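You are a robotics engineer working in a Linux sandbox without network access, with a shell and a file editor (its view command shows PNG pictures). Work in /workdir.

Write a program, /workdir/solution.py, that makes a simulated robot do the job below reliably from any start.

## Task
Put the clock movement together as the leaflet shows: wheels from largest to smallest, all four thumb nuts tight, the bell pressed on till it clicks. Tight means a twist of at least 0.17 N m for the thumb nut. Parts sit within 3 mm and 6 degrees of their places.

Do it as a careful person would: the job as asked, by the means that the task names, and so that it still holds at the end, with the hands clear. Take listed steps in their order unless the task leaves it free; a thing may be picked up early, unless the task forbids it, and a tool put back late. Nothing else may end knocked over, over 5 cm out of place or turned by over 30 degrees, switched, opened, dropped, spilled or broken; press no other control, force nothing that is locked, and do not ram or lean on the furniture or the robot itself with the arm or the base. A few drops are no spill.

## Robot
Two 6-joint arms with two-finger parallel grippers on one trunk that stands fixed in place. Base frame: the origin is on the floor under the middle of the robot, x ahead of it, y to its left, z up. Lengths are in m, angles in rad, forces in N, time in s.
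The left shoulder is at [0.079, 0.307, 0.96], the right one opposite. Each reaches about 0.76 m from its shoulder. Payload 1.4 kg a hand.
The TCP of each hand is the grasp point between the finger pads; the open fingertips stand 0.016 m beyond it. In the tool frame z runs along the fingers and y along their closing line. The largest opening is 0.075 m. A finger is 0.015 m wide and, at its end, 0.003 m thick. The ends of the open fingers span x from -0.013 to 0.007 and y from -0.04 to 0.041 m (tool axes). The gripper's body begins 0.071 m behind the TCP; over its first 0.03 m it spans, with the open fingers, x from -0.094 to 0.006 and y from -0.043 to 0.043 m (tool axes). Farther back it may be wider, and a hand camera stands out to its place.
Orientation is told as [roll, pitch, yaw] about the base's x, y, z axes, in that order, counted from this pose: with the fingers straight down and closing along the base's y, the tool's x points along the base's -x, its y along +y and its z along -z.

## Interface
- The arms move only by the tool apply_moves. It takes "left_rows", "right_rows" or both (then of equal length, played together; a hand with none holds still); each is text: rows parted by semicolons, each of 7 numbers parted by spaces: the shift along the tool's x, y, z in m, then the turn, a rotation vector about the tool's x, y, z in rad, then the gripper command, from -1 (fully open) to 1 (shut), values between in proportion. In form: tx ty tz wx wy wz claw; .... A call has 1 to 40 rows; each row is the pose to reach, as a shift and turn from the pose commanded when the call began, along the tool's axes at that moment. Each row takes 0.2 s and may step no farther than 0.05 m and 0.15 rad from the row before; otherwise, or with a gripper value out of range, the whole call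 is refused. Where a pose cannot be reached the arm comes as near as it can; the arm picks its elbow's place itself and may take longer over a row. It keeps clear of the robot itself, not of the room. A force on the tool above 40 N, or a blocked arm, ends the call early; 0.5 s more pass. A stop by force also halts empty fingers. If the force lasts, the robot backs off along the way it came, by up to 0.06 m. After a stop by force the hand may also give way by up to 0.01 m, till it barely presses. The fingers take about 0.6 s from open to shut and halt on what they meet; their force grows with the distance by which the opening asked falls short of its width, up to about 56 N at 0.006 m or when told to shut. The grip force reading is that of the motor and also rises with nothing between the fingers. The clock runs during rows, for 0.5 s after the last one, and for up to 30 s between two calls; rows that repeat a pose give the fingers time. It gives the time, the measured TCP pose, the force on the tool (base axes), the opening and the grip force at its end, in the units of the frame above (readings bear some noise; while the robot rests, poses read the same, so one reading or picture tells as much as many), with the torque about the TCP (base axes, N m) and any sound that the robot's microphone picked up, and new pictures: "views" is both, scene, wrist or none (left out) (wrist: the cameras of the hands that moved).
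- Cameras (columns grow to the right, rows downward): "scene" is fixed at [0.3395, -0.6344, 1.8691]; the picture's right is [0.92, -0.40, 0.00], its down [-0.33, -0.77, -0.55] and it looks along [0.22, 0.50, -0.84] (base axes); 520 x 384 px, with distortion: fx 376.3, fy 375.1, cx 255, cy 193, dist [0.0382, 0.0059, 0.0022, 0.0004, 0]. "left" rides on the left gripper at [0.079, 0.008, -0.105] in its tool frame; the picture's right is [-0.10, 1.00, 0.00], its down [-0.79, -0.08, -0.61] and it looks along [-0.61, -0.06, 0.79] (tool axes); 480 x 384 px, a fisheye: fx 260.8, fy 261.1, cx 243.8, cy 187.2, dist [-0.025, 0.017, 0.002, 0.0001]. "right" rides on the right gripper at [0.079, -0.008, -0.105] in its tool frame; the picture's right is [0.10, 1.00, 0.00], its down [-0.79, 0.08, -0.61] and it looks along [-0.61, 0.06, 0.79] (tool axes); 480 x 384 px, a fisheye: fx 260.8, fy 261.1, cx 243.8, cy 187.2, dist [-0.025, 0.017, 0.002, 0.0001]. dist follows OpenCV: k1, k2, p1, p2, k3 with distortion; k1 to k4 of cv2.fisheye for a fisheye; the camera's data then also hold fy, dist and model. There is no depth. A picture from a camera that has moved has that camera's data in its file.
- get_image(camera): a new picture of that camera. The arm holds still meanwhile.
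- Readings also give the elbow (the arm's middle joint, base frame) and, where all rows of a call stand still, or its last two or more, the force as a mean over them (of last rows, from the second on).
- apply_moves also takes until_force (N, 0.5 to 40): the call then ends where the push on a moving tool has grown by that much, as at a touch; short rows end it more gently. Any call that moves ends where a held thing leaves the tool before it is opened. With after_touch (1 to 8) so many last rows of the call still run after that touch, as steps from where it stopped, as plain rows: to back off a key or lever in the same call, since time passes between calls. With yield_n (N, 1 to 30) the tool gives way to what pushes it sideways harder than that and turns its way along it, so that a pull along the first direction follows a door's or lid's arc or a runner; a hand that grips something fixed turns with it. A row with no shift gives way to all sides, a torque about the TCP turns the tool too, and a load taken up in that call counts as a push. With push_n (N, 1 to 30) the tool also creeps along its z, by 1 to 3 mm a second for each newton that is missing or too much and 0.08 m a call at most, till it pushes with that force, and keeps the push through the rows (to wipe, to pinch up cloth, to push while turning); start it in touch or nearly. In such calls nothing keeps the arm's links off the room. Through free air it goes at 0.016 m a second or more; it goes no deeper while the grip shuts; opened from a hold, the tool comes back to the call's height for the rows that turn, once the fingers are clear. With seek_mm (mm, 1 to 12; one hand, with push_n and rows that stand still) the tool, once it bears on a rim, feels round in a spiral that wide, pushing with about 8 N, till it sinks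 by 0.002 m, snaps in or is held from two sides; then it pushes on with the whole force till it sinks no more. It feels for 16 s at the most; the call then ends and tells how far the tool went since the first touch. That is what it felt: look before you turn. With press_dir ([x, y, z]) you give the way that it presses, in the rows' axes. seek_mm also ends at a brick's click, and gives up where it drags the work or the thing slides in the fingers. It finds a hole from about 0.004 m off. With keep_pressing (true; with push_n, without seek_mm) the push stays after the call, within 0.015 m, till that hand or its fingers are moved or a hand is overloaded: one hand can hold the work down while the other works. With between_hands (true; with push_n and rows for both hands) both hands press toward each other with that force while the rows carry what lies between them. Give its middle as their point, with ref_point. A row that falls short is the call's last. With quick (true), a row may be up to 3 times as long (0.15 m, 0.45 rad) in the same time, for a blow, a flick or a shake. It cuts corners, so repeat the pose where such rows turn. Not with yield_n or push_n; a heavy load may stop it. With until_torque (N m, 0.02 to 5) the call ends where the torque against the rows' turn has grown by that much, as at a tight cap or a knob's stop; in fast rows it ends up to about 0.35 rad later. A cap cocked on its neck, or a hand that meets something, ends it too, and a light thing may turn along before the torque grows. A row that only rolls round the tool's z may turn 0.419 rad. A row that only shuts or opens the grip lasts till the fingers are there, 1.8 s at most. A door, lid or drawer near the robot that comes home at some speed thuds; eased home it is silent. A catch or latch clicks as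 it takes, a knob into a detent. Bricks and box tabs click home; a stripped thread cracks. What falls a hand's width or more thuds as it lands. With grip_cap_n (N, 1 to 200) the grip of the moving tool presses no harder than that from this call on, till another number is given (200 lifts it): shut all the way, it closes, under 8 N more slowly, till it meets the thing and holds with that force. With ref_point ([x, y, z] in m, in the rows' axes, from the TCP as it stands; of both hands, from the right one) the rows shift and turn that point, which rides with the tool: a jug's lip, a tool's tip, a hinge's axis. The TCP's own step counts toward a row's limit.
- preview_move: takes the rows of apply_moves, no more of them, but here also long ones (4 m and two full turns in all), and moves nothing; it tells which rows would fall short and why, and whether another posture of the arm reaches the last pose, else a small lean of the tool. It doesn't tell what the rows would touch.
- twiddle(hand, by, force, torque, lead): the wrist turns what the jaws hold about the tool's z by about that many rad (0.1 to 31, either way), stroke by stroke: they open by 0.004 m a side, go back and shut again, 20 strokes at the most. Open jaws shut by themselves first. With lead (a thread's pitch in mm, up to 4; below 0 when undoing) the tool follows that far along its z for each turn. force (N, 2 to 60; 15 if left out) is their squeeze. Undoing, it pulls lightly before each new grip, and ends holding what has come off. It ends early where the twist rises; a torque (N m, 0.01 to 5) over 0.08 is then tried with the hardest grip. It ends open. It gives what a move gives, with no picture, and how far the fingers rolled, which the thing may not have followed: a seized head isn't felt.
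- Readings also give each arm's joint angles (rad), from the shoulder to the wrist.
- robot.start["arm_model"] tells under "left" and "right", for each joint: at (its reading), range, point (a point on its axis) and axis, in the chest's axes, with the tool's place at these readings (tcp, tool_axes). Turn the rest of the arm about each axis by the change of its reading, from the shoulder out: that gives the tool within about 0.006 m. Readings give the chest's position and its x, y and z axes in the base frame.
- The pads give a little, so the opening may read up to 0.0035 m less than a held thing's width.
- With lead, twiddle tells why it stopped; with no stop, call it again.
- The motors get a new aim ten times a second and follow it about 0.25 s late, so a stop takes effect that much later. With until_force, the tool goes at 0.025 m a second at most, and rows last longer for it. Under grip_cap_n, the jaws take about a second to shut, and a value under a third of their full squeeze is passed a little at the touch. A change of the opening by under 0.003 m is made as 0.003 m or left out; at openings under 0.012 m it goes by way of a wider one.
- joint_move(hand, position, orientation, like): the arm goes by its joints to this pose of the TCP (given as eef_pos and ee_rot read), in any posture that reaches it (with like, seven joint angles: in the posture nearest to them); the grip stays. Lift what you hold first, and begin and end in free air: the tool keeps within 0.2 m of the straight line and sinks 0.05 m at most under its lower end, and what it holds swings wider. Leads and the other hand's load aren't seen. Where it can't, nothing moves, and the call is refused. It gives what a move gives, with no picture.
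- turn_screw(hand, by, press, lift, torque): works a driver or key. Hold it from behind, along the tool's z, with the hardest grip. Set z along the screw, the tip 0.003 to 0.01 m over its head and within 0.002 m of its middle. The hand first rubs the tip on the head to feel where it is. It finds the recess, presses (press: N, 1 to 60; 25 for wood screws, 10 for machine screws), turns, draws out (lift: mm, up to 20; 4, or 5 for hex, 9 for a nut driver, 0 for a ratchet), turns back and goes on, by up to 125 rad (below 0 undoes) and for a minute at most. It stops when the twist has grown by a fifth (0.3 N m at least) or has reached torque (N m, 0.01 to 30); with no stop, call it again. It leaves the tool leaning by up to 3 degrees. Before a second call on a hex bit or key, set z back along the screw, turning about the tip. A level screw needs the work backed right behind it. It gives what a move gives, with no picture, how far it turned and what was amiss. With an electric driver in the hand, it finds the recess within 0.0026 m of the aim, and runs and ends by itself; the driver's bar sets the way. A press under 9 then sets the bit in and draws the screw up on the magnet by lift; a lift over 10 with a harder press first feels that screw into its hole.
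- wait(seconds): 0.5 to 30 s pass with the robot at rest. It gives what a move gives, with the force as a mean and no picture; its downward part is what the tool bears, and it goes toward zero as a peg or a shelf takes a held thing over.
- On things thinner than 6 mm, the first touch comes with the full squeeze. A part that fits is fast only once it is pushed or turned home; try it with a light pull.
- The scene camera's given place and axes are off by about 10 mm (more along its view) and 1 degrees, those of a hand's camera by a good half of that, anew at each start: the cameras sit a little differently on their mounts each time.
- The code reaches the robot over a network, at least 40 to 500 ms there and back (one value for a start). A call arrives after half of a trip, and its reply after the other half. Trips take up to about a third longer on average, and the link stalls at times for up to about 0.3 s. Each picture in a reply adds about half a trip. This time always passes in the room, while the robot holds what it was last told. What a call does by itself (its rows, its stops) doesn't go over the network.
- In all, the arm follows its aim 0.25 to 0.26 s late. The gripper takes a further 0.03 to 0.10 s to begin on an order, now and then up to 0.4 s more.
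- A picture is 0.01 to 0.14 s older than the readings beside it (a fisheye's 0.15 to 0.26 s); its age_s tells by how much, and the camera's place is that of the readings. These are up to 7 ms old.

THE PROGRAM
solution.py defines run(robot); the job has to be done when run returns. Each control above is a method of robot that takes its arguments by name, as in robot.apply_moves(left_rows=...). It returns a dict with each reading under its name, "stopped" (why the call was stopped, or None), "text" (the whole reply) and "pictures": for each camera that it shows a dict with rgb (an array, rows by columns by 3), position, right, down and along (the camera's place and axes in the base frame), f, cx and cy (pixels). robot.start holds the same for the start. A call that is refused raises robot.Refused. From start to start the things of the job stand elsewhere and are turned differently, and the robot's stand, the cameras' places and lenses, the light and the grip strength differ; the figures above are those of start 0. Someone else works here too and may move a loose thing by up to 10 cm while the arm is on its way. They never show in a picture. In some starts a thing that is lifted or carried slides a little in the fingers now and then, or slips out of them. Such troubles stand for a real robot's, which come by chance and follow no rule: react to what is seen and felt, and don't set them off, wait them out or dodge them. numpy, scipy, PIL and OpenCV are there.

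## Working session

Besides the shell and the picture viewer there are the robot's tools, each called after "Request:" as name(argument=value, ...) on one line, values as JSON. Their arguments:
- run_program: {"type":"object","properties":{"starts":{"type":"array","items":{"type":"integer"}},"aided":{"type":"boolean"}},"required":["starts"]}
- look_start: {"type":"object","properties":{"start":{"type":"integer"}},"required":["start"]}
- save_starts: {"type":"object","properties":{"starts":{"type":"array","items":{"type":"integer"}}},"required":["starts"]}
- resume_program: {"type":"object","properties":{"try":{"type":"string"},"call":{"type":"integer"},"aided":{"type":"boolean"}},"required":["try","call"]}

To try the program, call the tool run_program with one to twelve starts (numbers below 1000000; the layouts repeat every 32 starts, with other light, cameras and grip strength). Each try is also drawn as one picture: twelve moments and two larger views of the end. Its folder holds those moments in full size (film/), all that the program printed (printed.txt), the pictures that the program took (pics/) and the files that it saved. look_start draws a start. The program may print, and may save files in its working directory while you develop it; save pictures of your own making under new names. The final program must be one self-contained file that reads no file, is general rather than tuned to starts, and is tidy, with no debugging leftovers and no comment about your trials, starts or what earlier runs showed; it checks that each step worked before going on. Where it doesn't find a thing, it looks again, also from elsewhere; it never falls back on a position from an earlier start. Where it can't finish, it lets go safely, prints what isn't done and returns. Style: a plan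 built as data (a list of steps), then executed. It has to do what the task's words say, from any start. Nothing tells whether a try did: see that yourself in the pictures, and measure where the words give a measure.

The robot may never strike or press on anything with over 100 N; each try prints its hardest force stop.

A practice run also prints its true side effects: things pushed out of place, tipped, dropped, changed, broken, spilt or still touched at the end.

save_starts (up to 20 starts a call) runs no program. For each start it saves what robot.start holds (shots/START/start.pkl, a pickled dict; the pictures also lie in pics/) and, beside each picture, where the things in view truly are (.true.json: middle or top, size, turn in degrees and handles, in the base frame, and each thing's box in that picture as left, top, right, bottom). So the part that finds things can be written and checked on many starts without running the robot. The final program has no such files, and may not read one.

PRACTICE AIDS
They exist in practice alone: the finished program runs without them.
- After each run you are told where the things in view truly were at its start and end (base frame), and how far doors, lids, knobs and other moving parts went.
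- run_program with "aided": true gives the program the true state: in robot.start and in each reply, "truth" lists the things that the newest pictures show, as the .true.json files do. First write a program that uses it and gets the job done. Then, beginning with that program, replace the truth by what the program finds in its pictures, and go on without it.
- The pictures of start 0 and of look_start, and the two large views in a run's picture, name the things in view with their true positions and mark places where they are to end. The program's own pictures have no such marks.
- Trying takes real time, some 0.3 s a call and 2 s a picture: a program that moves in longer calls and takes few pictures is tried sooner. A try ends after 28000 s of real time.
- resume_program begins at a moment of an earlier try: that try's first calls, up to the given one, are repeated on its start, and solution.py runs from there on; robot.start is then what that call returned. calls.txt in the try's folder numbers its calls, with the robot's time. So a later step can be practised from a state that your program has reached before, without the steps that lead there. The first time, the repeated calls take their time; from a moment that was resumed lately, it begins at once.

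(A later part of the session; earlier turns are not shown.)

```bash
cd /workdir; cat src/80_plan.py src/78_assemble.py
```

```text
# ---------------------------------------------------------------- the plan

ATTEMPTS = 6


@dataclass
class Step:
    words: str
    action: object
    details: tuple = ()


def fitting(thing, at, seat, top):
    return Fitting(thing, pose(np.array([*at, seat]) * MM), (top - seat) * MM)


def make_plan(job):
    wheels = [fitting(wheel, at, PLATE_TOP, PIN_TOP) for wheel, at in zip(job.wheels, PINS)]
    pillars = [fitting(pillar, at, PLATE_TOP, STUD_TOP) for pillar, at in zip(job.pillars, STUDS)]
    front = fitting(job.front, (0, 0), FRONT_SEAT, STUD_TOP + 0.5)
    nuts = [fitting(nut, at, THREAD_START, STUD_TOP) for nut, at in zip(job.nuts, STUDS)]
    bell = fitting(job.bell, (0, 0), BELL_SEAT, BELL_SEAT + 10)
    return [
        Step('find the parts', job.survey),
        Step('bring the back plate within reach', job.slide_plate, ([*wheels, *pillars, front, *nuts, bell],)),
        Step('share out the pillars and the nuts', job.far_ones_first, (pillars, nuts)),
        *(Step(f'put the {wheel.thing.name} on its pin', job.mount, (wheel,)) for wheel in wheels),
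        *(Step(f'put pillar {k} on its stud', job.mount, (pillar,)) for k, pillar in enumerate(pillars, 1)),
        Step('put the front plate on', job.close_movement, (front,)),
        *(Step(f'screw thumb nut {k} tight', job.screw_down, (nut,)) for k, nut in enumerate(nuts, 1)),
        Step('press the bell on', job.press_home, (bell,)),
        Step('take the hands clear', job.stand_clear),
    ]


def attempt(job, step, tries, troubled=False):
    """Does a step; after trouble it puts things in order and tries again. Tells whether the step worked."""
    for _ in range(tries):
        try:
            if troubled:
                job.recover()
            step.action(*step.details)
            return True
        except (Trouble, job.robot.Refused) as trouble:
            print(f'Trouble with "{step.words}": {trouble}')
            troubled = True
    return False


def run(robot):
    job = Assembler(robot)
    plan = make_plan(job)
    for done, step in enumerate(plan):
        if not attempt(job, step, ATTEMPTS):
            job.missed.clear()
            attempt(job, plan[-1], 3, True)
            print('Not done: ' + '; '.join(step.words for step in plan[done:-1]))
            return
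    print('The clock movement is put together.')
# ---------------------------------------------------------------- the steps of the job

PITCH = 1.0 * MM
MOST_TURNS = 9
TIGHT = 0.27
HARDEST_PRESS = 34


def longest_run(flags):
    """The first and the last index of the longest run of true flags."""
    runs = [[k for k, _ in run] for flag, run in groupby(enumerate(flags), lambda pair: pair[1]) if flag]
    run = max(runs, key=len, default=[0])
    return run[0], run[-1]


class Assembler(Slider):
    def far_ones_first(self, *groups):
        """Gives the first fittings of each group the far studs, to which parts on the near ones would bar the way, and the far parts."""
        def far(place):
            return -min(arm.distance_to(place) for arm in self.arms)

        for group in groups:
            things = sorted((fitting.thing for fitting in group), key=lambda thing: far(thing.place))
            seats = sorted((fitting.seat for fitting in group), key=lambda seat: -(self.plate.pose @ seat)[0, 3])
            for fitting, thing, seat in zip(group, things, seats):
                fitting.thing, fitting.seat = thing, seat

    def seated(self, fitting):
        off = self.off_seat(fitting)
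        return fitting.thing.fast or fitting.thing.bearer is self.plate and np.linalg.norm(off[:2]) < 5 * MM and off[2] < 4.5 * MM

    def stays(self, arm, thing):
        """Whether the thing that the hand has just left shows where it was put; if need be, from other sides."""
        against = 0
        for turn in None, 0.6, -0.6, 0:
            if turn is None or self.view(arm, thing.place, TRAVEL, turn):
                fit = self.look(arm, thing, thing.doubt(1, 5, 1, 1)).fits.get(thing)
                if fit and fit.score > thing.shape.needs - 0.1:
                    return True
                against += fit is not None
        return against < 2

    def mount(self, fitting):
        """Puts a thing over its pin and lets it down on its seat."""
        thing = fitting.thing
        if self.seated(fitting):
            return
        self.stand_up(thing)
        arm, heading = self.fetch(fitting)
        self.study(arm)
        arm.sounds.clear()
        self.put_over(arm, fitting, heading)
        self.lower(arm, fitting, heading)
        self.hand_over(arm, fitting.seat)
        self.withdraw(arm, thing.width + WIDER_TO_LEAVE)
        if not self.stays(arm, thing):
            thing.lose()
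        if not self.seated(fitting):
            raise Trouble(f'the {thing.name} does not sit on its seat')

    def close_movement(self, fitting):
        """Mounts the front plate. From then on the plates and all between them are looked for as one thing."""
        self.mount(fitting)
        self.plate.shape = MOVEMENT
        self.things[:] = [thing for thing in self.things if thing not in (self.front, *self.wheels, *self.pillars)]

    def turning_stance(self, nut):
        """The tilt and the headings between which a hand can turn the nut, clockwise from take to give."""
        found = []
        for arm in self.arms:
            headings = arm.heading_to(nut.place) + TURNS[2:-2]
            for tilt in TILTS:
                first, last = longest_run([self.awkwardness(arm, nut, nut.place, heading, tilt, WIDER_TO_LEAVE, 0.02) < math.inf
                                           for heading in headings])
                if last > first + 1:
                    found.append(Stance(tilt_cost(tilt) + 60 / (last - first), arm, tilt, headings[last], headings[first]))
        if not found:
            raise Trouble('no hand can turn the thumb nut')
        return cheapest(found)

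    @staticmethod
    def round_nut(stance, nut, heading, up=0.0):
        return pinching(nut.place + UP * (nut.pinch + up), heading, stance.tilt)

    def arc(self, stance, nut, first, last, up=0.0):
        headings = np.linspace(first, last, int(abs(last - first) / 0.11) + 2)[1:]
        return stance.arm.through([self.round_nut(stance, nut, heading, up) for heading in headings])

    def take_nut(self, stance, nut, heading=None):
        """Grips the nut for a stroke: from above, or swinging back with open fingers from this heading."""
        arm = stance.arm
        if heading is None:
            arm.set_opening(nut.width + 0.014)
            self.straddle(arm, nut, UP * nut.pinch, stance.take, stance.tilt, (0.018,))
        else:
            arm.set_opening(nut.width + 0.012)
            back = [arm.aim] * 4 + self.arc(stance, nut, heading, stance.take, 0.002)[:-1] + [arm.aim_at(self.round_nut(stance, nut, stance.take))]
            self.centre(arm, nut, UP * nut.pinch, stance.take, stance.tilt, back)
        arm.shut()
        if arm.opening < nut.width / 2 and not nut.fast:
            nut.pins.clear()
            nut.lose()
        if abs(arm.opening + 0.0025 - nut.width) > 0.003:
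            raise Trouble('the fingers did not close on the thumb nut as they should')

    def follow_nut(self, nut, angle):
        """Lowers the nut in the mind by what a turn should have done."""
        fall = min(angle / (2 * math.pi) * PITCH, max(0, nut.local.value[2, 3] - FRONT_TOP * MM))
        nut.local.value, nut.screwed = shifted(nut.local.value, -UP * fall), nut.screwed + angle
        nut.fast = nut.screwed > 1.5
        self.belief.loosen(nut.local, nut.doubt(0.05, 0.2, 0.01, 0))
        self.belief.loosen(self.plate.local, spread(0.2, 0, 0, 0.1))

    def leave_nut(self, arm, nut):
        arm.open(nut.width + 0.012)
        arm.lift(0.035)
        arm.sync()

    def run_down(self, stance, nut, most, idle):
        """Turns in quick strokes till the twist rises; notes the twist of the idle ones, and gives the angle turned."""
        arm, turned, heading = stance.arm, 0, None
        while turned < most:
            self.take_nut(stance, nut, heading)
            start = arm.heading
            free = arm.send(self.arc(stance, nut, stance.take, stance.give), until_torque=0.15)
            turned += wrapped(start - arm.heading)
            self.follow_nut(nut, wrapped(start - arm.heading))
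            if not free:
                break
            idle.append(arm.twist)
            heading = stance.give
        self.leave_nut(arm, nut)
        return turned

    def tighten(self, stance, nut, idle):
        """Turns in small steps. The nut is tight when a fresh grip comes up to the twist again with next to no turn."""
        arm, heading, firm = stance.arm, None, False
        for _ in range(6):
            self.take_nut(stance, nut, heading)
            start, twists = arm.heading, [0]
            for heading in np.arange(stance.take, stance.give, -0.05)[1:]:
                if not arm.send(arm.through([self.round_nut(stance, nut, heading)]) * 2):
                    break
                twists.append(arm.twist - idle)
                if min(twists[-2:]) > TIGHT - 0.04 and twists[-1] > TIGHT or np.median(twists[-9:]) < 0.04 < start - arm.heading - 0.5:
                    break
            turned = wrapped(start - arm.heading)
            self.follow_nut(nut, turned)
            was_firm, firm = firm, max(twists[-2:]) > TIGHT - 0.04
            if was_firm and firm and turned < 0.35:
                self.leave_nut(arm, nut)
                return True
            if np.median(twists[-9:]) < 0.04 and not firm:
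                break
            if not arm.synced:
                self.leave_nut(arm, nut)
                heading = None
        self.leave_nut(arm, nut)
        return False

    def screw_down(self, fitting):
        nut = fitting.thing
        self.mount(fitting)
        stance, left, idle = self.turning_stance(nut), MOST_TURNS * 2 * math.pi, []
        self.study(stance.arm)
        while left > 0:
            left -= self.run_down(stance, nut, left, idle) + 1
            if self.tighten(stance, nut, float(np.clip(np.median(idle), 0, 0.2)) if idle else 0.08):
                self.watch(stance.arm, nut, 2)
                if nut.screwed < 8 * math.pi and nut.local.value[2, 3] > (FRONT_TOP + 2.5) * MM:
                    raise Trouble('the thumb nut jams above the front plate')
                return
        raise Trouble('the thumb nut does not get tight')

    def press_home(self, fitting):
        """Presses the bell down by its knob, harder and harder, till it clicks."""
        def clicked():
            return any(word in sound for arm in self.arms for sound in arm.sounds for word in ('snap', 'click'))

        bell = fitting.thing
        self.mount(fitting)
        if clicked():
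            return
        bell.fast = True
        bell.put(self.plate, fitting.seat, bell.doubt(0.4, 0.5, 0.3, 0.5))
        stance = cheapest(self.stance(arm, bell, bell.pose, bell.pose, 0.01) for arm in self.arms)
        if stance.arm is None:
            raise Trouble('no hand can press the bell')
        arm = stance.arm
        arm.set_opening(bell.width + WIDER_TO_TAKE)
        self.straddle(arm, bell, UP * bell.pinch, stance.take, stance.tilt, (0.02,))
        arm.shut()
        if abs(arm.opening + 0.0015 - bell.width) > 0.004:
            bell.lose()
            raise Trouble('the bell is not on its post')
        rest = arm.joints + arm.sag
        for force in range(4, HARDEST_PRESS + 1, 2):
            aims = arm.sweep(arm.aim, rest + arm.bias(-UP * force), 0.01)
            if not arm.send(aims + aims[-1:]) or clicked():
                break
        self.withdraw(arm, bell.width + WIDER_TO_TAKE)
        if not clicked():
            raise Trouble('the bell has not clicked')

    def recover(self):
        """After trouble: frees the hands, takes them up, and looks for what was dropped or missed."""
        for arm in self.arms:
            if arm.held and arm.opening < arm.held.width / 2:
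                self.missed.append(arm.held)
                arm.held.lose()
                arm.held = None
            if not arm.parked:
                self.shunned.append((arm, arm.pinch, arm.heading))
                self.belief.loosen(arm.offsets, np.full(6, 0.4 * DEG))
                arm.studied = False
                arm.aim, arm.sag = (arm.aim, np.zeros(6)) if arm.synced else (arm.joints, np.zeros(6))
                arm.send(arm.sweep(arm.aim, arm.joints, 0.01))
                if not arm.held:
                    arm.set_opening(max(arm.opening + 0.006 * (arm.claw > 0.9), 0.02))
                    arm.send([arm.aim] * 3)
                arm.send(arm.line(arm.raised(arm.pose, TRAVEL), 0.01))
                arm.sync()
        while self.missed:
            self.look_for(self.missed[-1])
            self.missed.pop()

    def stand_clear(self):
        self.empty_hands()
        for arm in self.arms:
            if not arm.parked:
                self.park(arm)
```

Request:
run_program(starts=[173,174,175,176,177,181,182,184,185,186,190,187], aided=true)

```text
start 173: the program crashed; ended at 56 s after 20 calls; force stops 0; side effects: none; picture: runs/024_start173/film.png
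truly, at the start (base frame, m): clock back plate middle [0.424, -0.016, 0.803], turned -94.0 degrees; spring barrel middle [0.56, 0.248, 0.788], turned -97.0 degrees; large wheel middle [0.57, 0.324, 0.788], turned -97.0 degrees; middle wheel middle [0.551, 0.175, 0.788], turned -97.0 degrees; small wheel middle [0.543, 0.113, 0.788], turned -97.0 degrees; blued pillar middle [0.5, 0.313, 0.789], turned -97.0 degrees; blued pillar middle [0.493, 0.257, 0.789], turned -97.0 degrees; blued pillar middle [0.486, 0.201, 0.789], turned -97.0 degrees; blued pillar middle [0.479, 0.146, 0.789], turned -97.0 degrees; clock front plate middle [0.59, -0.178, 0.776], turned 9.0 degrees; thumb nut middle [0.558, -0.27, 0.767], turned 0.0 degrees; thumb nut middle [0.413, -0.406, 0.767], turned 99.0 degrees; thumb nut middle [0.421, -0.318, 0.767], turned -117.0 degrees; thumb nut middle [0.628, -0.325, 0.767], turned 91.0 degrees; copper bell middle [0.411, -0.509, 0.774], turned -30.0 degrees; green baize board middle [0.527, 0.223, 0.772], turned -97.0 degrees
truly, at the end (base frame, m): clock back plate middle [0.424, -0.016, 0.803], turned -94.0 degrees; spring barrel middle [0.56, 0.248, 0.788], turned -97.0 degrees; large wheel middle [0.57, 0.324, 0.788], turned -97.0 degrees; middle wheel middle [0.551, 0.175, 0.788], turned -97.0 degrees; small wheel middle [0.543, 0.113, 0.788], turned -97.0 degrees; blued pillar middle [0.5, 0.313, 0.789], turned -97.0 degrees; blued pillar middle [0.493, 0.257, 0.789], turned -97.0 degrees; blued pillar middle [0.486, 0.201, 0.789], turned -97.0 degrees; blued pillar middle [0.479, 0.146, 0.789], turned -97.0 degrees; clock front plate middle [0.59, -0.178, 0.776], turned 9.0 degrees; thumb nut middle [0.558, -0.27, 0.767], turned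 0.0 degrees; thumb nut middle [0.413, -0.406, 0.767], turned 99.0 degrees; thumb nut middle [0.421, -0.318, 0.767], turned -117.0 degrees; thumb nut middle [0.628, -0.325, 0.767], turned 91.0 degrees; copper bell middle [0.411, -0.509, 0.774], turned -30.0 degrees; desk fan speed dial middle [0.625, -0.7, 0.807], turned to 0.0 degrees (shut 0.0, open 120.0)
truly, parts that move: sewing drawer number ten slides from 0 (shut) to 133 (open) mm: 0 at the start, 0 to 0 on the way, 0 at the end; desk fan speed dial turns from 0 (shut) to 120 (open) degrees: 0 at the start, 0 to 0 on the way, 0 at the end
Traceback (most recent call last):
  File "solution.py", line 2501, in run
    try: _run(r)
         ~~~~^^^
  File "solution.py", line 2395, in run
    if not attempt(job, step, ATTEMPTS):
           ~~~~~~~^^^^^^^^^^^^^^^^^^^^^
  File "solution.py", line 2495, in attempt
    k=[id(s) for s in G['plan']].index(id(step));say('STEP',k,N(),'t%.0f'%G['r'].t,'real%.0f'%(time.time()-G['t0']),step.words);G['r'].states.append((k,snapshot(job,G['plan'])));out=_att(job,step,*a);G['r'].save();return out
                                                                                                                                                                                      ~~~~^^^^^^^^^^^^^
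  File "solution.py", line 2383, in attempt
    step.action(*step.details)
    ~~~~~~~~~~~^^^^^^^^^^^^^^^
  File "solution.py", line 1412, in survey
    self.take_stock(looks)
    ~~~~~~~~~~~~~~~^^^^^^^
  File "solution.py", line 2438, in g
    out=f(*a,**k)
  File "solution.py", line 1287, in take_stock
    self.find(thing, looks)
    ~~~~~~~~~^^^^^^^^^^^^^^
  File "solution.py", line 1215, in find
    guesses += [guess @ upright(0, 0, 0, math.pi) for guess in guesses] + [thing.pose] * (thing.place[2] > 0)
                                                                          ~~~~~~~~~~~~~^~~~~~~~~~~~~~~~~~~~~~
TypeError: can't multiply sequence by non-int of type 'numpy.bool'

start 174: the program crashed; ended at 52 s after 20 calls; force stops 0; side effects: none; picture: runs/024_start174/film.png
truly, at the start (base frame, m): clock back plate middle [0.477, -0.074, 0.803], turned -90.0 degrees; spring barrel middle [0.584, 0.209, 0.788], turned -100.0 degrees; large wheel middle [0.597, 0.285, 0.788], turned -100.0 degrees; middle wheel middle [0.572, 0.137, 0.788], turned -100.0 degrees; small wheel middle [0.562, 0.075, 0.788], turned -100.0 degrees; blued pillar middle [0.526, 0.277, 0.789], turned -100.0 degrees; blued pillar middle [0.517, 0.222, 0.789], turned -100.0 degrees; blued pillar middle [0.508, 0.166, 0.789], turned -100.0 degrees; blued pillar middle [0.499, 0.111, 0.789], turned -100.0 degrees; clock front plate middle [0.478, -0.278, 0.786], turned -102.0 degrees; thumb nut middle [0.426, -0.445, 0.767], turned -169.0 degrees; thumb nut middle [0.445, -0.401, 0.767], turned 89.0 degrees; thumb nut middle [0.608, -0.284, 0.767], turned 114.0 degrees; thumb nut middle [0.649, -0.339, 0.767], turned -35.0 degrees; copper bell middle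 [0.505, -0.413, 0.774], turned -118.0 degrees; plate rest middle [0.485, -0.262, 0.765], turned -88.0 degrees
truly, at the end (base frame, m): clock back plate middle [0.477, -0.074, 0.803], turned -90.0 degrees; spring barrel middle [0.584, 0.209, 0.788], turned -100.0 degrees; large wheel middle [0.597, 0.285, 0.788], turned -100.0 degrees; middle wheel middle [0.572, 0.137, 0.788], turned -100.0 degrees; small wheel middle [0.562, 0.075, 0.788], turned -100.0 degrees; blued pillar middle [0.526, 0.277, 0.789], turned -100.0 degrees; blued pillar middle [0.517, 0.222, 0.789], turned -100.0 degrees; blued pillar middle [0.508, 0.166, 0.789], turned -100.0 degrees; blued pillar middle [0.499, 0.111, 0.789], turned -100.0 degrees; clock front plate middle [0.478, -0.278, 0.786], turned -102.0 degrees; thumb nut middle [0.426, -0.445, 0.767], turned -169.0 degrees; thumb nut middle [0.445, -0.401, 0.767], turned 89.0 degrees; thumb nut middle [0.608, -0.284, 0.767], turned 114.0 degrees; thumb nut middle [0.649, -0.339, 0.767], turned -35.0 degrees; copper bell middle [0.505, -0.413, 0.774], turned -118.0 degrees; plate rest middle [0.485, -0.262, 0.765], turned -88.0 degrees
Traceback (most recent call last):
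  File "solution.py", line 2501, in run
    try: _run(r)
         ~~~~^^^
  File "solution.py", line 2395, in run
    if not attempt(job, step, ATTEMPTS):
           ~~~~~~~^^^^^^^^^^^^^^^^^^^^^
  File "solution.py", line 2495, in attempt
    k=[id(s) for s in G['plan']].index(id(step));say('STEP',k,N(),'t%.0f'%G['r'].t,'real%.0f'%(time.time()-G['t0']),step.words);G['r'].states.append((k,snapshot(job,G['plan'])));out=_att(job,step,*a);G['r'].save();return out
                                                                                                                                                                                      ~~~~^^^^^^^^^^^^^
  File "solution.py", line 2383, in attempt
    step.action(*step.details)
    ~~~~~~~~~~~^^^^^^^^^^^^^^^
  File "solution.py", line 1412, in survey
    self.take_stock(looks)
    ~~~~~~~~~~~~~~~^^^^^^^
  File "solution.py", line 2438, in g
    out=f(*a,**k)
  File "solution.py", line 1287, in take_stock
    self.find(thing, looks)
    ~~~~~~~~~^^^^^^^^^^^^^^
  File "solution.py", line 1215, in find
    guesses += [guess @ upright(0, 0, 0, math.pi) for guess in guesses] + [thing.pose] * (thing.place[2] > 0)
                                                                          ~~~~~~~~~~~~~^~~~~~~~~~~~~~~~~~~~~~
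TypeError: can't multiply sequence by non-int of type 'numpy.bool'

start 175: the program crashed; ended at 55 s after 20 calls; force stops 0; side effects: none; picture: runs/024_start175/film.png
truly, at the start (base frame, m): clock back plate middle [0.489, 0.066, 0.803], turned 148.0 degrees; spring barrel middle [0.489, 0.374, 0.788], turned -85.0 degrees; large wheel middle [0.481, 0.451, 0.788], turned -85.0 degrees; middle wheel middle [0.496, 0.302, 0.788], turned -85.0 degrees; small wheel middle [0.502, 0.239, 0.788], turned -85.0 degrees; blued pillar middle [0.416, 0.425, 0.789], turned -85.0 degrees; blued pillar middle [0.421, 0.369, 0.789], turned -85.0 degrees; blued pillar middle [0.426, 0.313, 0.789], turned -85.0 degrees; blued pillar middle [0.432, 0.257, 0.789], turned -85.0 degrees; clock front plate middle [0.594, -0.333, 0.776], turned 84.0 degrees; thumb nut middle [0.476, -0.346, 0.767], turned -71.0 degrees; thumb nut middle [0.401, -0.282, 0.767], turned -164.0 degrees; thumb nut middle [0.402, -0.191, 0.767], turned 50.0 degrees; thumb nut middle [0.6, -0.063, 0.767], turned 72.0 degrees; copper bell middle [0.479, -0.196, 0.774], turned -25.0 degrees; plate rest middle [0.438, -0.105, 0.765], turned -90.0 degrees
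truly, at the end (base frame, m): clock back plate middle [0.489, 0.066, 0.803], turned 148.0 degrees; spring barrel middle [0.489, 0.374, 0.788], turned -85.0 degrees; large wheel middle [0.481, 0.451, 0.788], turned -85.0 degrees; middle wheel middle [0.496, 0.302, 0.788], turned -85.0 degrees; small wheel middle [0.502, 0.239, 0.788], turned -85.0 degrees; blued pillar middle [0.416, 0.425, 0.789], turned -85.0 degrees; blued pillar middle [0.421, 0.369, 0.789], turned -85.0 degrees; blued pillar middle [0.426, 0.313, 0.789], turned -85.0 degrees; blued pillar middle [0.432, 0.257, 0.789], turned -85.0 degrees; clock front plate middle [0.594, -0.333, 0.776], turned 84.0 degrees; thumb nut middle [0.476, -0.346, 0.767], turned -71.0 degrees; thumb nut middle [0.401, -0.282, 0.767], turned -164.0 degrees; thumb nut middle [0.402, -0.191, 0.767], turned 50.0 degrees; thumb nut middle [0.6, -0.063, 0.767], turned 72.0 degrees; copper bell middle [0.479, -0.196, 0.774], turned -25.0 degrees; desk fan speed dial middle [0.625, -0.6, 0.807], turned to 0.0 degrees (shut 0.0, open 120.0)
truly, parts that move: sewing drawer number seven slides from 0 (shut) to 133 (open) mm: 0 at the start, 0 to 0 on the way, 0 at the end; sewing drawer number ten slides from 0 (shut) to 133 (open) mm: 0 at the start, 0 to 0 on the way, 0 at the end; desk fan speed dial turns from 0 (shut) to 120 (open) degrees: 0 at the start, 0 to 0 on the way, 0 at the end
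Traceback (most recent call last):
  File "solution.py", line 2501, in run
    try: _run(r)
         ~~~~^^^
  File "solution.py", line 2395, in run
    if not attempt(job, step, ATTEMPTS):
           ~~~~~~~^^^^^^^^^^^^^^^^^^^^^
  File "solution.py", line 2495, in attempt
    k=[id(s) for s in G['plan']].index(id(step));say('STEP',k,N(),'t%.0f'%G['r'].t,'real%.0f'%(time.time()-G['t0']),step.words);G['r'].states.append((k,snapshot(job,G['plan'])));out=_att(job,step,*a);G['r'].save();return out
                                                                                                                                                                                      ~~~~^^^^^^^^^^^^^
  File "solution.py", line 2383, in attempt
    step.action(*step.details)
    ~~~~~~~~~~~^^^^^^^^^^^^^^^
  File "solution.py", line 1412, in survey
    self.take_stock(looks)
    ~~~~~~~~~~~~~~~^^^^^^^
  File "solution.py", line 2438, in g
    out=f(*a,**k)
  File "solution.py", line 1287, in take_stock
    self.find(thing, looks)
    ~~~~~~~~~^^^^^^^^^^^^^^
  File "solution.py", line 1215, in find
    guesses += [guess @ upright(0, 0, 0, math.pi) for guess in guesses] + [thing.pose] * (thing.place[2] > 0)
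                                                                          ~~~~~~~~~~~~~^~~~~~~~~~~~~~~~~~~~~~
TypeError: can't multiply sequence by non-int of type 'numpy.bool'

start 176: the program crashed; ended at 52 s after 20 calls; force stops 0; side effects: none; picture: runs/024_start176/film.png
truly, at the start (base frame, m): clock back plate middle [0.478, -0.116, 0.803], turned 18.0 degrees; spring barrel middle [0.491, 0.163, 0.788], turned -93.0 degrees; large wheel middle [0.495, 0.24, 0.788], turned -93.0 degrees; middle wheel middle [0.488, 0.09, 0.788], turned -93.0 degrees; small wheel middle [0.485, 0.027, 0.788], turned -93.0 degrees; blued pillar middle [0.426, 0.224, 0.789], turned -93.0 degrees; blued pillar middle [0.423, 0.168, 0.789], turned -93.0 degrees; blued pillar middle [0.421, 0.112, 0.789], turned -93.0 degrees; blued pillar middle [0.418, 0.056, 0.789], turned -93.0 degrees; clock front plate middle [0.451, -0.319, 0.786], turned -79.0 degrees; thumb nut middle [0.61, -0.175, 0.767], turned -79.0 degrees; thumb nut middle [0.549, -0.24, 0.767], turned -66.0 degrees; thumb nut middle [0.598, -0.345, 0.767], turned -5.0 degrees; thumb nut middle [0.451, -0.455, 0.767], turned 49.0 degrees; copper bell middle [0.466, -0.552, 0.774], turned 79.0 degrees; plate rest middle [0.451, -0.319, 0.765], turned -79.0 degrees
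truly, at the end (base frame, m): clock back plate middle [0.478, -0.116, 0.803], turned 18.0 degrees; spring barrel middle [0.491, 0.163, 0.788], turned -93.0 degrees; large wheel middle [0.495, 0.24, 0.788], turned -93.0 degrees; middle wheel middle [0.488, 0.09, 0.788], turned -93.0 degrees; small wheel middle [0.485, 0.027, 0.788], turned -93.0 degrees; blued pillar middle [0.426, 0.224, 0.789], turned -93.0 degrees; blued pillar middle [0.423, 0.168, 0.789], turned -93.0 degrees; blued pillar middle [0.421, 0.112, 0.789], turned -93.0 degrees; blued pillar middle [0.418, 0.056, 0.789], turned -93.0 degrees; clock front plate middle [0.451, -0.319, 0.786], turned -79.0 degrees; thumb nut middle [0.61, -0.175, 0.767], turned -79.0 degrees; thumb nut middle [0.549, -0.24, 0.767], turned -66.0 degrees; thumb nut middle [0.598, -0.345, 0.767], turned -5.0 degrees; thumb nut middle [0.451, -0.455, 0.767], turned 49.0 degrees; copper bell middle [0.466, -0.552, 0.774], turned 79.0 degrees; plate rest middle [0.451, -0.319, 0.765], turned -79.0 degrees
truly, parts that move: sewing drawer number seven slides from 0 (shut) to 133 (open) mm: 0 at the start, 0 to 0 on the way, 0 at the end
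Traceback (most recent call last):
  File "solution.py", line 2501, in run
    try: _run(r)
         ~~~~^^^
  File "solution.py", line 2395, in run
    if not attempt(job, step, ATTEMPTS):
           ~~~~~~~^^^^^^^^^^^^^^^^^^^^^
  File "solution.py", line 2495, in attempt
    k=[id(s) for s in G['plan']].index(id(step));say('STEP',k,N(),'t%.0f'%G['r'].t,'real%.0f'%(time.time()-G['t0']),step.words);G['r'].states.append((k,snapshot(job,G['plan'])));out=_att(job,step,*a);G['r'].save();return out
                                                                                                                                                                                      ~~~~^^^^^^^^^^^^^
  File "solution.py", line 2383, in attempt
    step.action(*step.details)
    ~~~~~~~~~~~^^^^^^^^^^^^^^^
  File "solution.py", line 1412, in survey
    self.take_stock(looks)
    ~~~~~~~~~~~~~~~^^^^^^^
  File "solution.py", line 2438, in g
    out=f(*a,**k)
  File "solution.py", line 1287, in take_stock
    self.find(thing, looks)
    ~~~~~~~~~^^^^^^^^^^^^^^
  File "solution.py", line 1215, in find
    guesses += [guess @ upright(0, 0, 0, math.pi) for guess in guesses] + [thing.pose] * (thing.place[2] > 0)
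                                                                          ~~~~~~~~~~~~~^~~~~~~~~~~~~~~~~~~~~~
TypeError: can't multiply sequence by non-int of type 'numpy.bool'

start 177: the program crashed; ended at 56 s after 20 calls; force stops 0; side effects: none; picture: runs/024_start177/film.png
truly, at the start (base frame, m): clock back plate middle [0.503, -0.083, 0.803], turned -179.0 degrees; spring barrel middle [0.552, 0.196, 0.788], turned -117.0 degrees; large wheel middle [0.588, 0.264, 0.788], turned -117.0 degrees; middle wheel middle [0.519, 0.131, 0.788], turned -117.0 degrees; small wheel middle [0.49, 0.075, 0.788], turned -117.0 degrees; blued pillar middle [0.518, 0.277, 0.789], turned -117.0 degrees; blued pillar middle [0.492, 0.228, 0.789], turned -117.0 degrees; blued pillar middle [0.467, 0.178, 0.789], turned -117.0 degrees; blued pillar middle [0.441, 0.128, 0.789], turned -117.0 degrees; clock front plate middle [0.412, -0.288, 0.786], turned -89.0 degrees; thumb nut middle [0.555, -0.392, 0.767], turned -48.0 degrees; thumb nut middle [0.415, -0.435, 0.767], turned -62.0 degrees; thumb nut middle [0.548, -0.461, 0.767], turned 30.0 degrees; thumb nut middle [0.629, -0.146, 0.767], turned 142.0 degrees; copper bell middle [0.586, -0.322, 0.774], turned -37.0 degrees; plate rest middle [0.412, -0.288, 0.765], turned -89.0 degrees
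truly, at the end (base frame, m): clock back plate middle [0.503, -0.083, 0.803], turned -179.0 degrees; spring barrel middle [0.552, 0.196, 0.788], turned -117.0 degrees; large wheel middle [0.588, 0.264, 0.788], turned -117.0 degrees; middle wheel middle [0.519, 0.131, 0.788], turned -117.0 degrees; small wheel middle [0.49, 0.075, 0.788], turned -117.0 degrees; blued pillar middle [0.518, 0.277, 0.789], turned -117.0 degrees; blued pillar middle [0.492, 0.228, 0.789], turned -117.0 degrees; blued pillar middle [0.467, 0.178, 0.789], turned -117.0 degrees; blued pillar middle [0.441, 0.128, 0.789], turned -117.0 degrees; clock front plate middle [0.412, -0.288, 0.786], turned -89.0 degrees; thumb nut middle [0.555, -0.392, 0.767], turned -48.0 degrees; thumb nut middle [0.415, -0.435, 0.767], turned -62.0 degrees; thumb nut middle [0.548, -0.461, 0.767], turned 30.0 degrees; thumb nut middle [0.629, -0.146, 0.767], turned 142.0 degrees; copper bell middle [0.586, -0.322, 0.774], turned -37.0 degrees; plate rest middle [0.412, -0.288, 0.765], turned -89.0 degrees
truly, parts that move: sewing drawer number ten slides from 0 (shut) to 133 (open) mm: 0 at the start, 0 to 0 on the way, 0 at the end
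Traceback (most recent call last):
  File "solution.py", line 2501, in run
    try: _run(r)
         ~~~~^^^
  File "solution.py", line 2395, in run
    if not attempt(job, step, ATTEMPTS):
           ~~~~~~~^^^^^^^^^^^^^^^^^^^^^
  File "solution.py", line 2495, in attempt
    k=[id(s) for s in G['plan']].index(id(step));say('STEP',k,N(),'t%.0f'%G['r'].t,'real%.0f'%(time.time()-G['t0']),step.words);G['r'].states.append((k,snapshot(job,G['plan'])));out=_att(job,step,*a);G['r'].save();return out
                                                                                                                                                                                      ~~~~^^^^^^^^^^^^^
  File "solution.py", line 2383, in attempt
    step.action(*step.details)
    ~~~~~~~~~~~^^^^^^^^^^^^^^^
  File "solution.py", line 1412, in survey
    self.take_stock(looks)
    ~~~~~~~~~~~~~~~^^^^^^^
  File "solution.py", line 2438, in g
    out=f(*a,**k)
  File "solution.py", line 1287, in take_stock
    self.find(thing, looks)
    ~~~~~~~~~^^^^^^^^^^^^^^
  File "solution.py", line 1215, in find
    guesses += [guess @ upright(0, 0, 0, math.pi) for guess in guesses] + [thing.pose] * (thing.place[2] > 0)
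                                                                          ~~~~~~~~~~~~~^~~~~~~~~~~~~~~~~~~~~~
TypeError: can't multiply sequence by non-int of type 'numpy.bool'

start 181: the program crashed; ended at 59 s after 20 calls; force stops 0; side effects: none; picture: runs/024_start181/film.png
truly, at the start (base frame, m): clock back plate middle [0.46, 0.086, 0.803], turned -2.0 degrees; spring barrel middle [0.562, 0.359, 0.788], turned -77.0 degrees; large wheel middle [0.544, 0.434, 0.788], turned -77.0 degrees; middle wheel middle [0.578, 0.288, 0.788], turned -77.0 degrees; small wheel middle [0.593, 0.227, 0.788], turned -77.0 degrees; blued pillar middle [0.483, 0.399, 0.789], turned -77.0 degrees; blued pillar middle [0.495, 0.345, 0.789], turned -77.0 degrees; blued pillar middle [0.508, 0.29, 0.789], turned -77.0 degrees; blued pillar middle [0.521, 0.236, 0.789], turned -77.0 degrees; clock front plate middle [0.566, -0.109, 0.776], turned -103.0 degrees; thumb nut middle [0.564, -0.302, 0.767], turned 103.0 degrees; thumb nut middle [0.385, -0.354, 0.767], turned -134.0 degrees; thumb nut middle [0.45, -0.287, 0.767], turned -131.0 degrees; thumb nut middle [0.455, -0.201, 0.767], turned -94.0 degrees; copper bell middle [0.378, -0.248, 0.774], turned 54.0 degrees; plate rest middle [0.438, -0.105, 0.765], turned -90.0 degrees
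truly, at the end (base frame, m): clock back plate middle [0.46, 0.086, 0.803], turned -2.0 degrees; spring barrel middle [0.562, 0.359, 0.788], turned -77.0 degrees; large wheel middle [0.544, 0.434, 0.788], turned -77.0 degrees; middle wheel middle [0.578, 0.288, 0.788], turned -77.0 degrees; small wheel middle [0.593, 0.227, 0.788], turned -77.0 degrees; blued pillar middle [0.483, 0.399, 0.789], turned -77.0 degrees; blued pillar middle [0.495, 0.345, 0.789], turned -77.0 degrees; blued pillar middle [0.508, 0.29, 0.789], turned -77.0 degrees; blued pillar middle [0.521, 0.236, 0.789], turned -77.0 degrees; clock front plate middle [0.566, -0.109, 0.776], turned -103.0 degrees; thumb nut middle [0.385, -0.354, 0.767], turned -134.0 degrees; thumb nut middle [0.45, -0.287, 0.767], turned -131.0 degrees; thumb nut middle [0.455, -0.201, 0.767], turned -94.0 degrees; copper bell middle [0.378, -0.248, 0.774], turned 54.0 degrees; desk fan speed dial middle [0.625, -0.6, 0.807], turned to 0.0 degrees (shut 0.0, open 120.0); plate rest middle [0.438, -0.105, 0.765], turned -90.0 degrees
truly, parts that move: sewing drawer number ten slides from 0 (shut) to 133 (open) mm: 0 at the start, 0 to 0 on the way, 0 at the end; desk fan speed dial turns from 0 (shut) to 120 (open) degrees: 0 at the start, 0 to 0 on the way, 0 at the end
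Traceback (most recent call last):
  File "solution.py", line 2501, in run
    try: _run(r)
         ~~~~^^^
  File "solution.py", line 2395, in run
    if not attempt(job, step, ATTEMPTS):
           ~~~~~~~^^^^^^^^^^^^^^^^^^^^^
  File "solution.py", line 2495, in attempt
    k=[id(s) for s in G['plan']].index(id(step));say('STEP',k,N(),'t%.0f'%G['r'].t,'real%.0f'%(time.time()-G['t0']),step.words);G['r'].states.append((k,snapshot(job,G['plan'])));out=_att(job,step,*a);G['r'].save();return out
                                                                                                                                                                                      ~~~~^^^^^^^^^^^^^
  File "solution.py", line 2383, in attempt
    step.action(*step.details)
    ~~~~~~~~~~~^^^^^^^^^^^^^^^
  File "solution.py", line 1412, in survey
    self.take_stock(looks)
    ~~~~~~~~~~~~~~~^^^^^^^
  File "solution.py", line 2438, in g
    out=f(*a,**k)
  File "solution.py", line 1287, in take_stock
    self.find(thing, looks)
    ~~~~~~~~~^^^^^^^^^^^^^^
  File "solution.py", line 1215, in find
    guesses += [guess @ upright(0, 0, 0, math.pi) for guess in guesses] + [thing.pose] * (thing.place[2] > 0)
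                                                                          ~~~~~~~~~~~~~^~~~~~~~~~~~~~~~~~~~~~
TypeError: can't multiply sequence by non-int of type 'numpy.bool'

start 182: the program crashed; ended at 53 s after 20 calls; force stops 0; side effects: none; picture: runs/024_start182/film.png
truly, at the start (base frame, m): clock back plate middle [0.474, 0.071, 0.803], turned -85.0 degrees; spring barrel middle [0.514, 0.363, 0.788], turned -91.0 degrees; large wheel middle [0.515, 0.44, 0.788], turned -91.0 degrees; middle wheel middle [0.513, 0.29, 0.788], turned -91.0 degrees; small wheel middle [0.512, 0.227, 0.788], turned -91.0 degrees; blued pillar middle [0.446, 0.421, 0.789], turned -91.0 degrees; blued pillar middle [0.446, 0.365, 0.789], turned -91.0 degrees; blued pillar middle [0.445, 0.309, 0.789], turned -91.0 degrees; blued pillar middle [0.444, 0.253, 0.789], turned -91.0 degrees; clock front plate middle [0.628, 0.022, 0.776], turned -86.0 degrees; thumb nut middle [0.535, -0.335, 0.767], turned -82.0 degrees; thumb nut middle [0.606, -0.319, 0.767], turned 80.0 degrees; thumb nut middle [0.576, -0.196, 0.767], turned -43.0 degrees; thumb nut middle [0.456, -0.219, 0.767], turned -109.0 degrees; copper bell middle [0.515, -0.27, 0.774], turned 3.0 degrees; green baize board middle [0.483, 0.336, 0.772], turned -91.0 degrees
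truly, at the end (base frame, m): clock back plate middle [0.474, 0.071, 0.803], turned -85.0 degrees; spring barrel middle [0.514, 0.363, 0.788], turned -91.0 degrees; large wheel middle [0.515, 0.44, 0.788], turned -91.0 degrees; middle wheel middle [0.513, 0.29, 0.788], turned -91.0 degrees; small wheel middle [0.512, 0.227, 0.788], turned -91.0 degrees; blued pillar middle [0.446, 0.421, 0.789], turned -91.0 degrees; blued pillar middle [0.446, 0.365, 0.789], turned -91.0 degrees; blued pillar middle [0.445, 0.309, 0.789], turned -91.0 degrees; blued pillar middle [0.444, 0.253, 0.789], turned -91.0 degrees; clock front plate middle [0.628, 0.022, 0.776], turned -86.0 degrees; thumb nut middle [0.535, -0.335, 0.767], turned -82.0 degrees; thumb nut middle [0.576, -0.196, 0.767], turned -43.0 degrees; thumb nut middle [0.456, -0.219, 0.767], turned -109.0 degrees; copper bell middle [0.515, -0.27, 0.774], turned 3.0 degrees; desk fan speed dial middle [0.675, -0.6, 0.807], turned to 0.0 degrees (shut 0.0, open 120.0); desk fan vanes middle [0.703, -0.6, 1.025], turned to 0.0 degrees (shut 0.0, open 180.0)
truly, parts that move: sewing drawer number ten slides from 0 (shut) to 133 (open) mm: 0 at the start, 0 to 0 on the way, 0 at the end; desk fan speed dial turns from 0 (shut) to 120 (open) degrees: 0 at the start, 0 to 0 on the way, 0 at the end; desk fan vanes turns from 0 (shut) to 180 (open) degrees: 0 at the start, 0 to 0 on the way, 0 at the end
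Traceback (most recent call last):
  File "solution.py", line 2501, in run
    try: _run(r)
         ~~~~^^^
  File "solution.py", line 2395, in run
    if not attempt(job, step, ATTEMPTS):
           ~~~~~~~^^^^^^^^^^^^^^^^^^^^^
  File "solution.py", line 2495, in attempt
    k=[id(s) for s in G['plan']].index(id(step));say('STEP',k,N(),'t%.0f'%G['r'].t,'real%.0f'%(time.time()-G['t0']),step.words);G['r'].states.append((k,snapshot(job,G['plan'])));out=_att(job,step,*a);G['r'].save();return out
                                                                                                                                                                                      ~~~~^^^^^^^^^^^^^
  File "solution.py", line 2383, in attempt
    step.action(*step.details)
    ~~~~~~~~~~~^^^^^^^^^^^^^^^
  File "solution.py", line 1412, in survey
    self.take_stock(looks)
    ~~~~~~~~~~~~~~~^^^^^^^
  File "solution.py", line 2438, in g
    out=f(*a,**k)
  File "solution.py", line 1287, in take_stock
    self.find(thing, looks)
    ~~~~~~~~~^^^^^^^^^^^^^^
  File "solution.py", line 1215, in find
    guesses += [guess @ upright(0, 0, 0, math.pi) for guess in guesses] + [thing.pose] * (thing.place[2] > 0)
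                                                                          ~~~~~~~~~~~~~^~~~~~~~~~~~~~~~~~~~~~
TypeError: can't multiply sequence by non-int of type 'numpy.bool'

start 184: the program crashed; ended at 61 s after 20 calls; force stops 0; side effects: none; picture: runs/024_start184/film.png
truly, at the start (base frame, m): clock back plate middle [0.446, -0.015, 0.803], turned 134.0 degrees; spring barrel middle [0.394, 0.279, 0.788], turned -92.0 degrees; large wheel middle [0.396, 0.356, 0.788], turned -92.0 degrees; middle wheel middle [0.392, 0.206, 0.788], turned -92.0 degrees; small wheel middle [0.39, 0.143, 0.788], turned -92.0 degrees; blued pillar middle [0.328, 0.338, 0.789], turned -92.0 degrees; blued pillar middle [0.326, 0.282, 0.789], turned -92.0 degrees; blued pillar middle [0.324, 0.226, 0.789], turned -92.0 degrees; blued pillar middle [0.323, 0.17, 0.789], turned -92.0 degrees; clock front plate middle [0.388, -0.205, 0.786], turned -90.0 degrees; thumb nut middle [0.528, -0.449, 0.767], turned 40.0 degrees; thumb nut middle [0.516, -0.197, 0.767], turned 82.0 degrees; thumb nut middle [0.445, -0.492, 0.767], turned -10.0 degrees; thumb nut middle [0.382, -0.436, 0.767], turned 102.0 degrees; copper bell middle [0.414, -0.339, 0.774], turned 106.0 degrees; plate rest middle [0.388, -0.205, 0.765], turned -90.0 degrees
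truly, at the end (base frame, m): clock back plate middle [0.446, -0.015, 0.803], turned 134.0 degrees; spring barrel middle [0.394, 0.279, 0.788], turned -92.0 degrees; large wheel middle [0.396, 0.356, 0.788], turned -92.0 degrees; middle wheel middle [0.392, 0.206, 0.788], turned -92.0 degrees; small wheel middle [0.39, 0.143, 0.788], turned -92.0 degrees; blued pillar middle [0.323, 0.17, 0.789], turned -92.0 degrees; clock front plate middle [0.388, -0.205, 0.786], turned -90.0 degrees; thumb nut middle [0.528, -0.449, 0.767], turned 40.0 degrees; thumb nut middle [0.516, -0.197, 0.767], turned 82.0 degrees; thumb nut middle [0.445, -0.492, 0.767], turned -10.0 degrees; thumb nut middle [0.382, -0.436, 0.767], turned 102.0 degrees; copper bell middle [0.414, -0.339, 0.774], turned 106.0 degrees; green baize board middle [0.363, 0.252, 0.772], turned -92.0 degrees; plate rest middle [0.388, -0.205, 0.765], turned -90.0 degrees; desk fan speed dial middle [0.575, -0.7, 0.807], turned to 0.0 degrees (shut 0.0, open 120.0); sewing drawer number ten middle [0.698, -0.438, 0.93], slid to 0.0 (shut 0.0, open 0.133)
truly, parts that move: sewing drawer number six slides from 0 (shut) to 133 (open) mm: 0 at the start, 0 to 0 on the way, 0 at the end; sewing drawer number seven slides from 0 (shut) to 133 (open) mm: 0 at the start, 0 to 0 on the way, 0 at the end; sewing drawer number nine slides from 0 (shut) to 133 (open) mm: 0 at the start, 0 to 0 on the way, 0 at the end; sewing drawer number ten slides from 0 (shut) to 133 (open) mm: 0 at the start, 0 to 0 on the way, 0 at the end; sewing drawer number five slides from 0 (shut) to 133 (open) mm: 0 at the start, 0 to 0 on the way, 0 at the end; desk fan speed dial turns from 0 (shut) to 120 (open) degrees: 0 at the start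, 0 to 0 on the way, 0 at the end
Traceback (most recent call last):
  File "solution.py", line 2501, in run
    try: _run(r)
         ~~~~^^^
  File "solution.py", line 2395, in run
    if not attempt(job, step, ATTEMPTS):
           ~~~~~~~^^^^^^^^^^^^^^^^^^^^^
  File "solution.py", line 2495, in attempt
    k=[id(s) for s in G['plan']].index(id(step));say('STEP',k,N(),'t%.0f'%G['r'].t,'real%.0f'%(time.time()-G['t0']),step.words);G['r'].states.append((k,snapshot(job,G['plan'])));out=_att(job,step,*a);G['r'].save();return out
                                                                                                                                                                                      ~~~~^^^^^^^^^^^^^
  File "solution.py", line 2383, in attempt
    step.action(*step.details)
    ~~~~~~~~~~~^^^^^^^^^^^^^^^
  File "solution.py", line 1412, in survey
    self.take_stock(looks)
    ~~~~~~~~~~~~~~~^^^^^^^
  File "solution.py", line 2438, in g
    out=f(*a,**k)
  File "solution.py", line 1287, in take_stock
    self.find(thing, looks)
    ~~~~~~~~~^^^^^^^^^^^^^^
  File "solution.py", line 1215, in find
    guesses += [guess @ upright(0, 0, 0, math.pi) for guess in guesses] + [thing.pose] * (thing.place[2] > 0)
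                                                                          ~~~~~~~~~~~~~^~~~~~~~~~~~~~~~~~~~~~
TypeError: can't multiply sequence by non-int of type 'numpy.bool'

start 185: the program crashed; ended at 109 s after 43 calls; force stops 0; side effects: pressed on desk pigeon15 with the arm or base; picture: runs/024_start185/film.png
truly, at the start (base frame, m): clock back plate middle [0.433, 0.112, 0.803], turned 7.0 degrees; spring barrel middle [0.395, 0.36, 0.788], turned -86.0 degrees; large wheel middle [0.39, 0.437, 0.788], turned -86.0 degrees; middle wheel middle [0.4, 0.287, 0.788], turned -86.0 degrees; small wheel middle [0.403, 0.224, 0.788], turned -86.0 degrees; blued pillar middle [0.324, 0.413, 0.789], turned -86.0 degrees; blued pillar middle [0.327, 0.357, 0.789], turned -86.0 degrees; blued pillar middle [0.331, 0.301, 0.789], turned -86.0 degrees; blued pillar middle [0.334, 0.245, 0.789], turned -86.0 degrees; clock front plate middle [0.372, -0.146, 0.786], turned -91.0 degrees; thumb nut middle [0.559, -0.081, 0.767], turned -35.0 degrees; thumb nut middle [0.459, 0.006, 0.767], turned 78.0 degrees; thumb nut middle [0.463, -0.102, 0.767], turned -59.0 degrees; thumb nut middle [0.512, -0.024, 0.767], turned 75.0 degrees; copper bell middle [0.494, -0.29, 0.774], turned -155.0 degrees; green baize board middle [0.367, 0.33, 0.772], turned -86.0 degrees
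truly, at the end (base frame, m): clock back plate middle [0.433, 0.112, 0.803], turned 7.0 degrees; spring barrel middle [0.395, 0.36, 0.788], turned -86.0 degrees; large wheel middle [0.39, 0.437, 0.788], turned -86.0 degrees; middle wheel middle [0.4, 0.287, 0.788], turned -86.0 degrees; small wheel middle [0.403, 0.224, 0.788], turned -86.0 degrees; blued pillar middle [0.324, 0.413, 0.789], turned -86.0 degrees; blued pillar middle [0.327, 0.357, 0.789], turned -86.0 degrees; blued pillar middle [0.331, 0.301, 0.789], turned -86.0 degrees; blued pillar middle [0.334, 0.245, 0.789], turned -86.0 degrees; clock front plate middle [0.372, -0.146, 0.786], turned -91.0 degrees; thumb nut middle [0.559, -0.081, 0.767], turned -35.0 degrees; thumb nut middle [0.459, 0.006, 0.767], turned 78.0 degrees; thumb nut middle [0.463, -0.102, 0.767], turned -59.0 degrees; thumb nut middle [0.512, -0.024, 0.767], turned 75.0 degrees; copper bell middle [0.494, -0.29, 0.774], turned -155.0 degrees; green baize board middle [0.367, 0.33, 0.772], turned -86.0 degrees
truly, parts that move: sewing drawer number seven slides from 0 (shut) to 133 (open) mm: 0 at the start, 0 to 0 on the way, 0 at the end; sewing drawer number eight slides from 0 (shut) to 133 (open) mm: 0 at the start, 0 to 0 on the way, 0 at the end; sewing drawer number nine slides from 0 (shut) to 133 (open) mm: 0 at the start, 0 to 0 on the way, 0 at the end; sewing drawer number ten slides from 0 (shut) to 133 (open) mm: 0 at the start, 0 to 0 on the way, 0 at the end
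Trouble with "find the parts": the right arm was stopped (stopped in row 10 (right hand): the arm was blocked (forearm on something outside); the commanded pose is now the measured one)
Traceback (most recent call last):
  File "solution.py", line 2501, in run
    try: _run(r)
         ~~~~^^^
  File "solution.py", line 2395, in run
    if not attempt(job, step, ATTEMPTS):
           ~~~~~~~^^^^^^^^^^^^^^^^^^^^^
  File "solution.py", line 2495, in attempt
    k=[id(s) for s in G['plan']].index(id(step));say('STEP',k,N(),'t%.0f'%G['r'].t,'real%.0f'%(time.time()-G['t0']),step.words);G['r'].states.append((k,snapshot(job,G['plan'])));out=_att(job,step,*a);G['r'].save();return out
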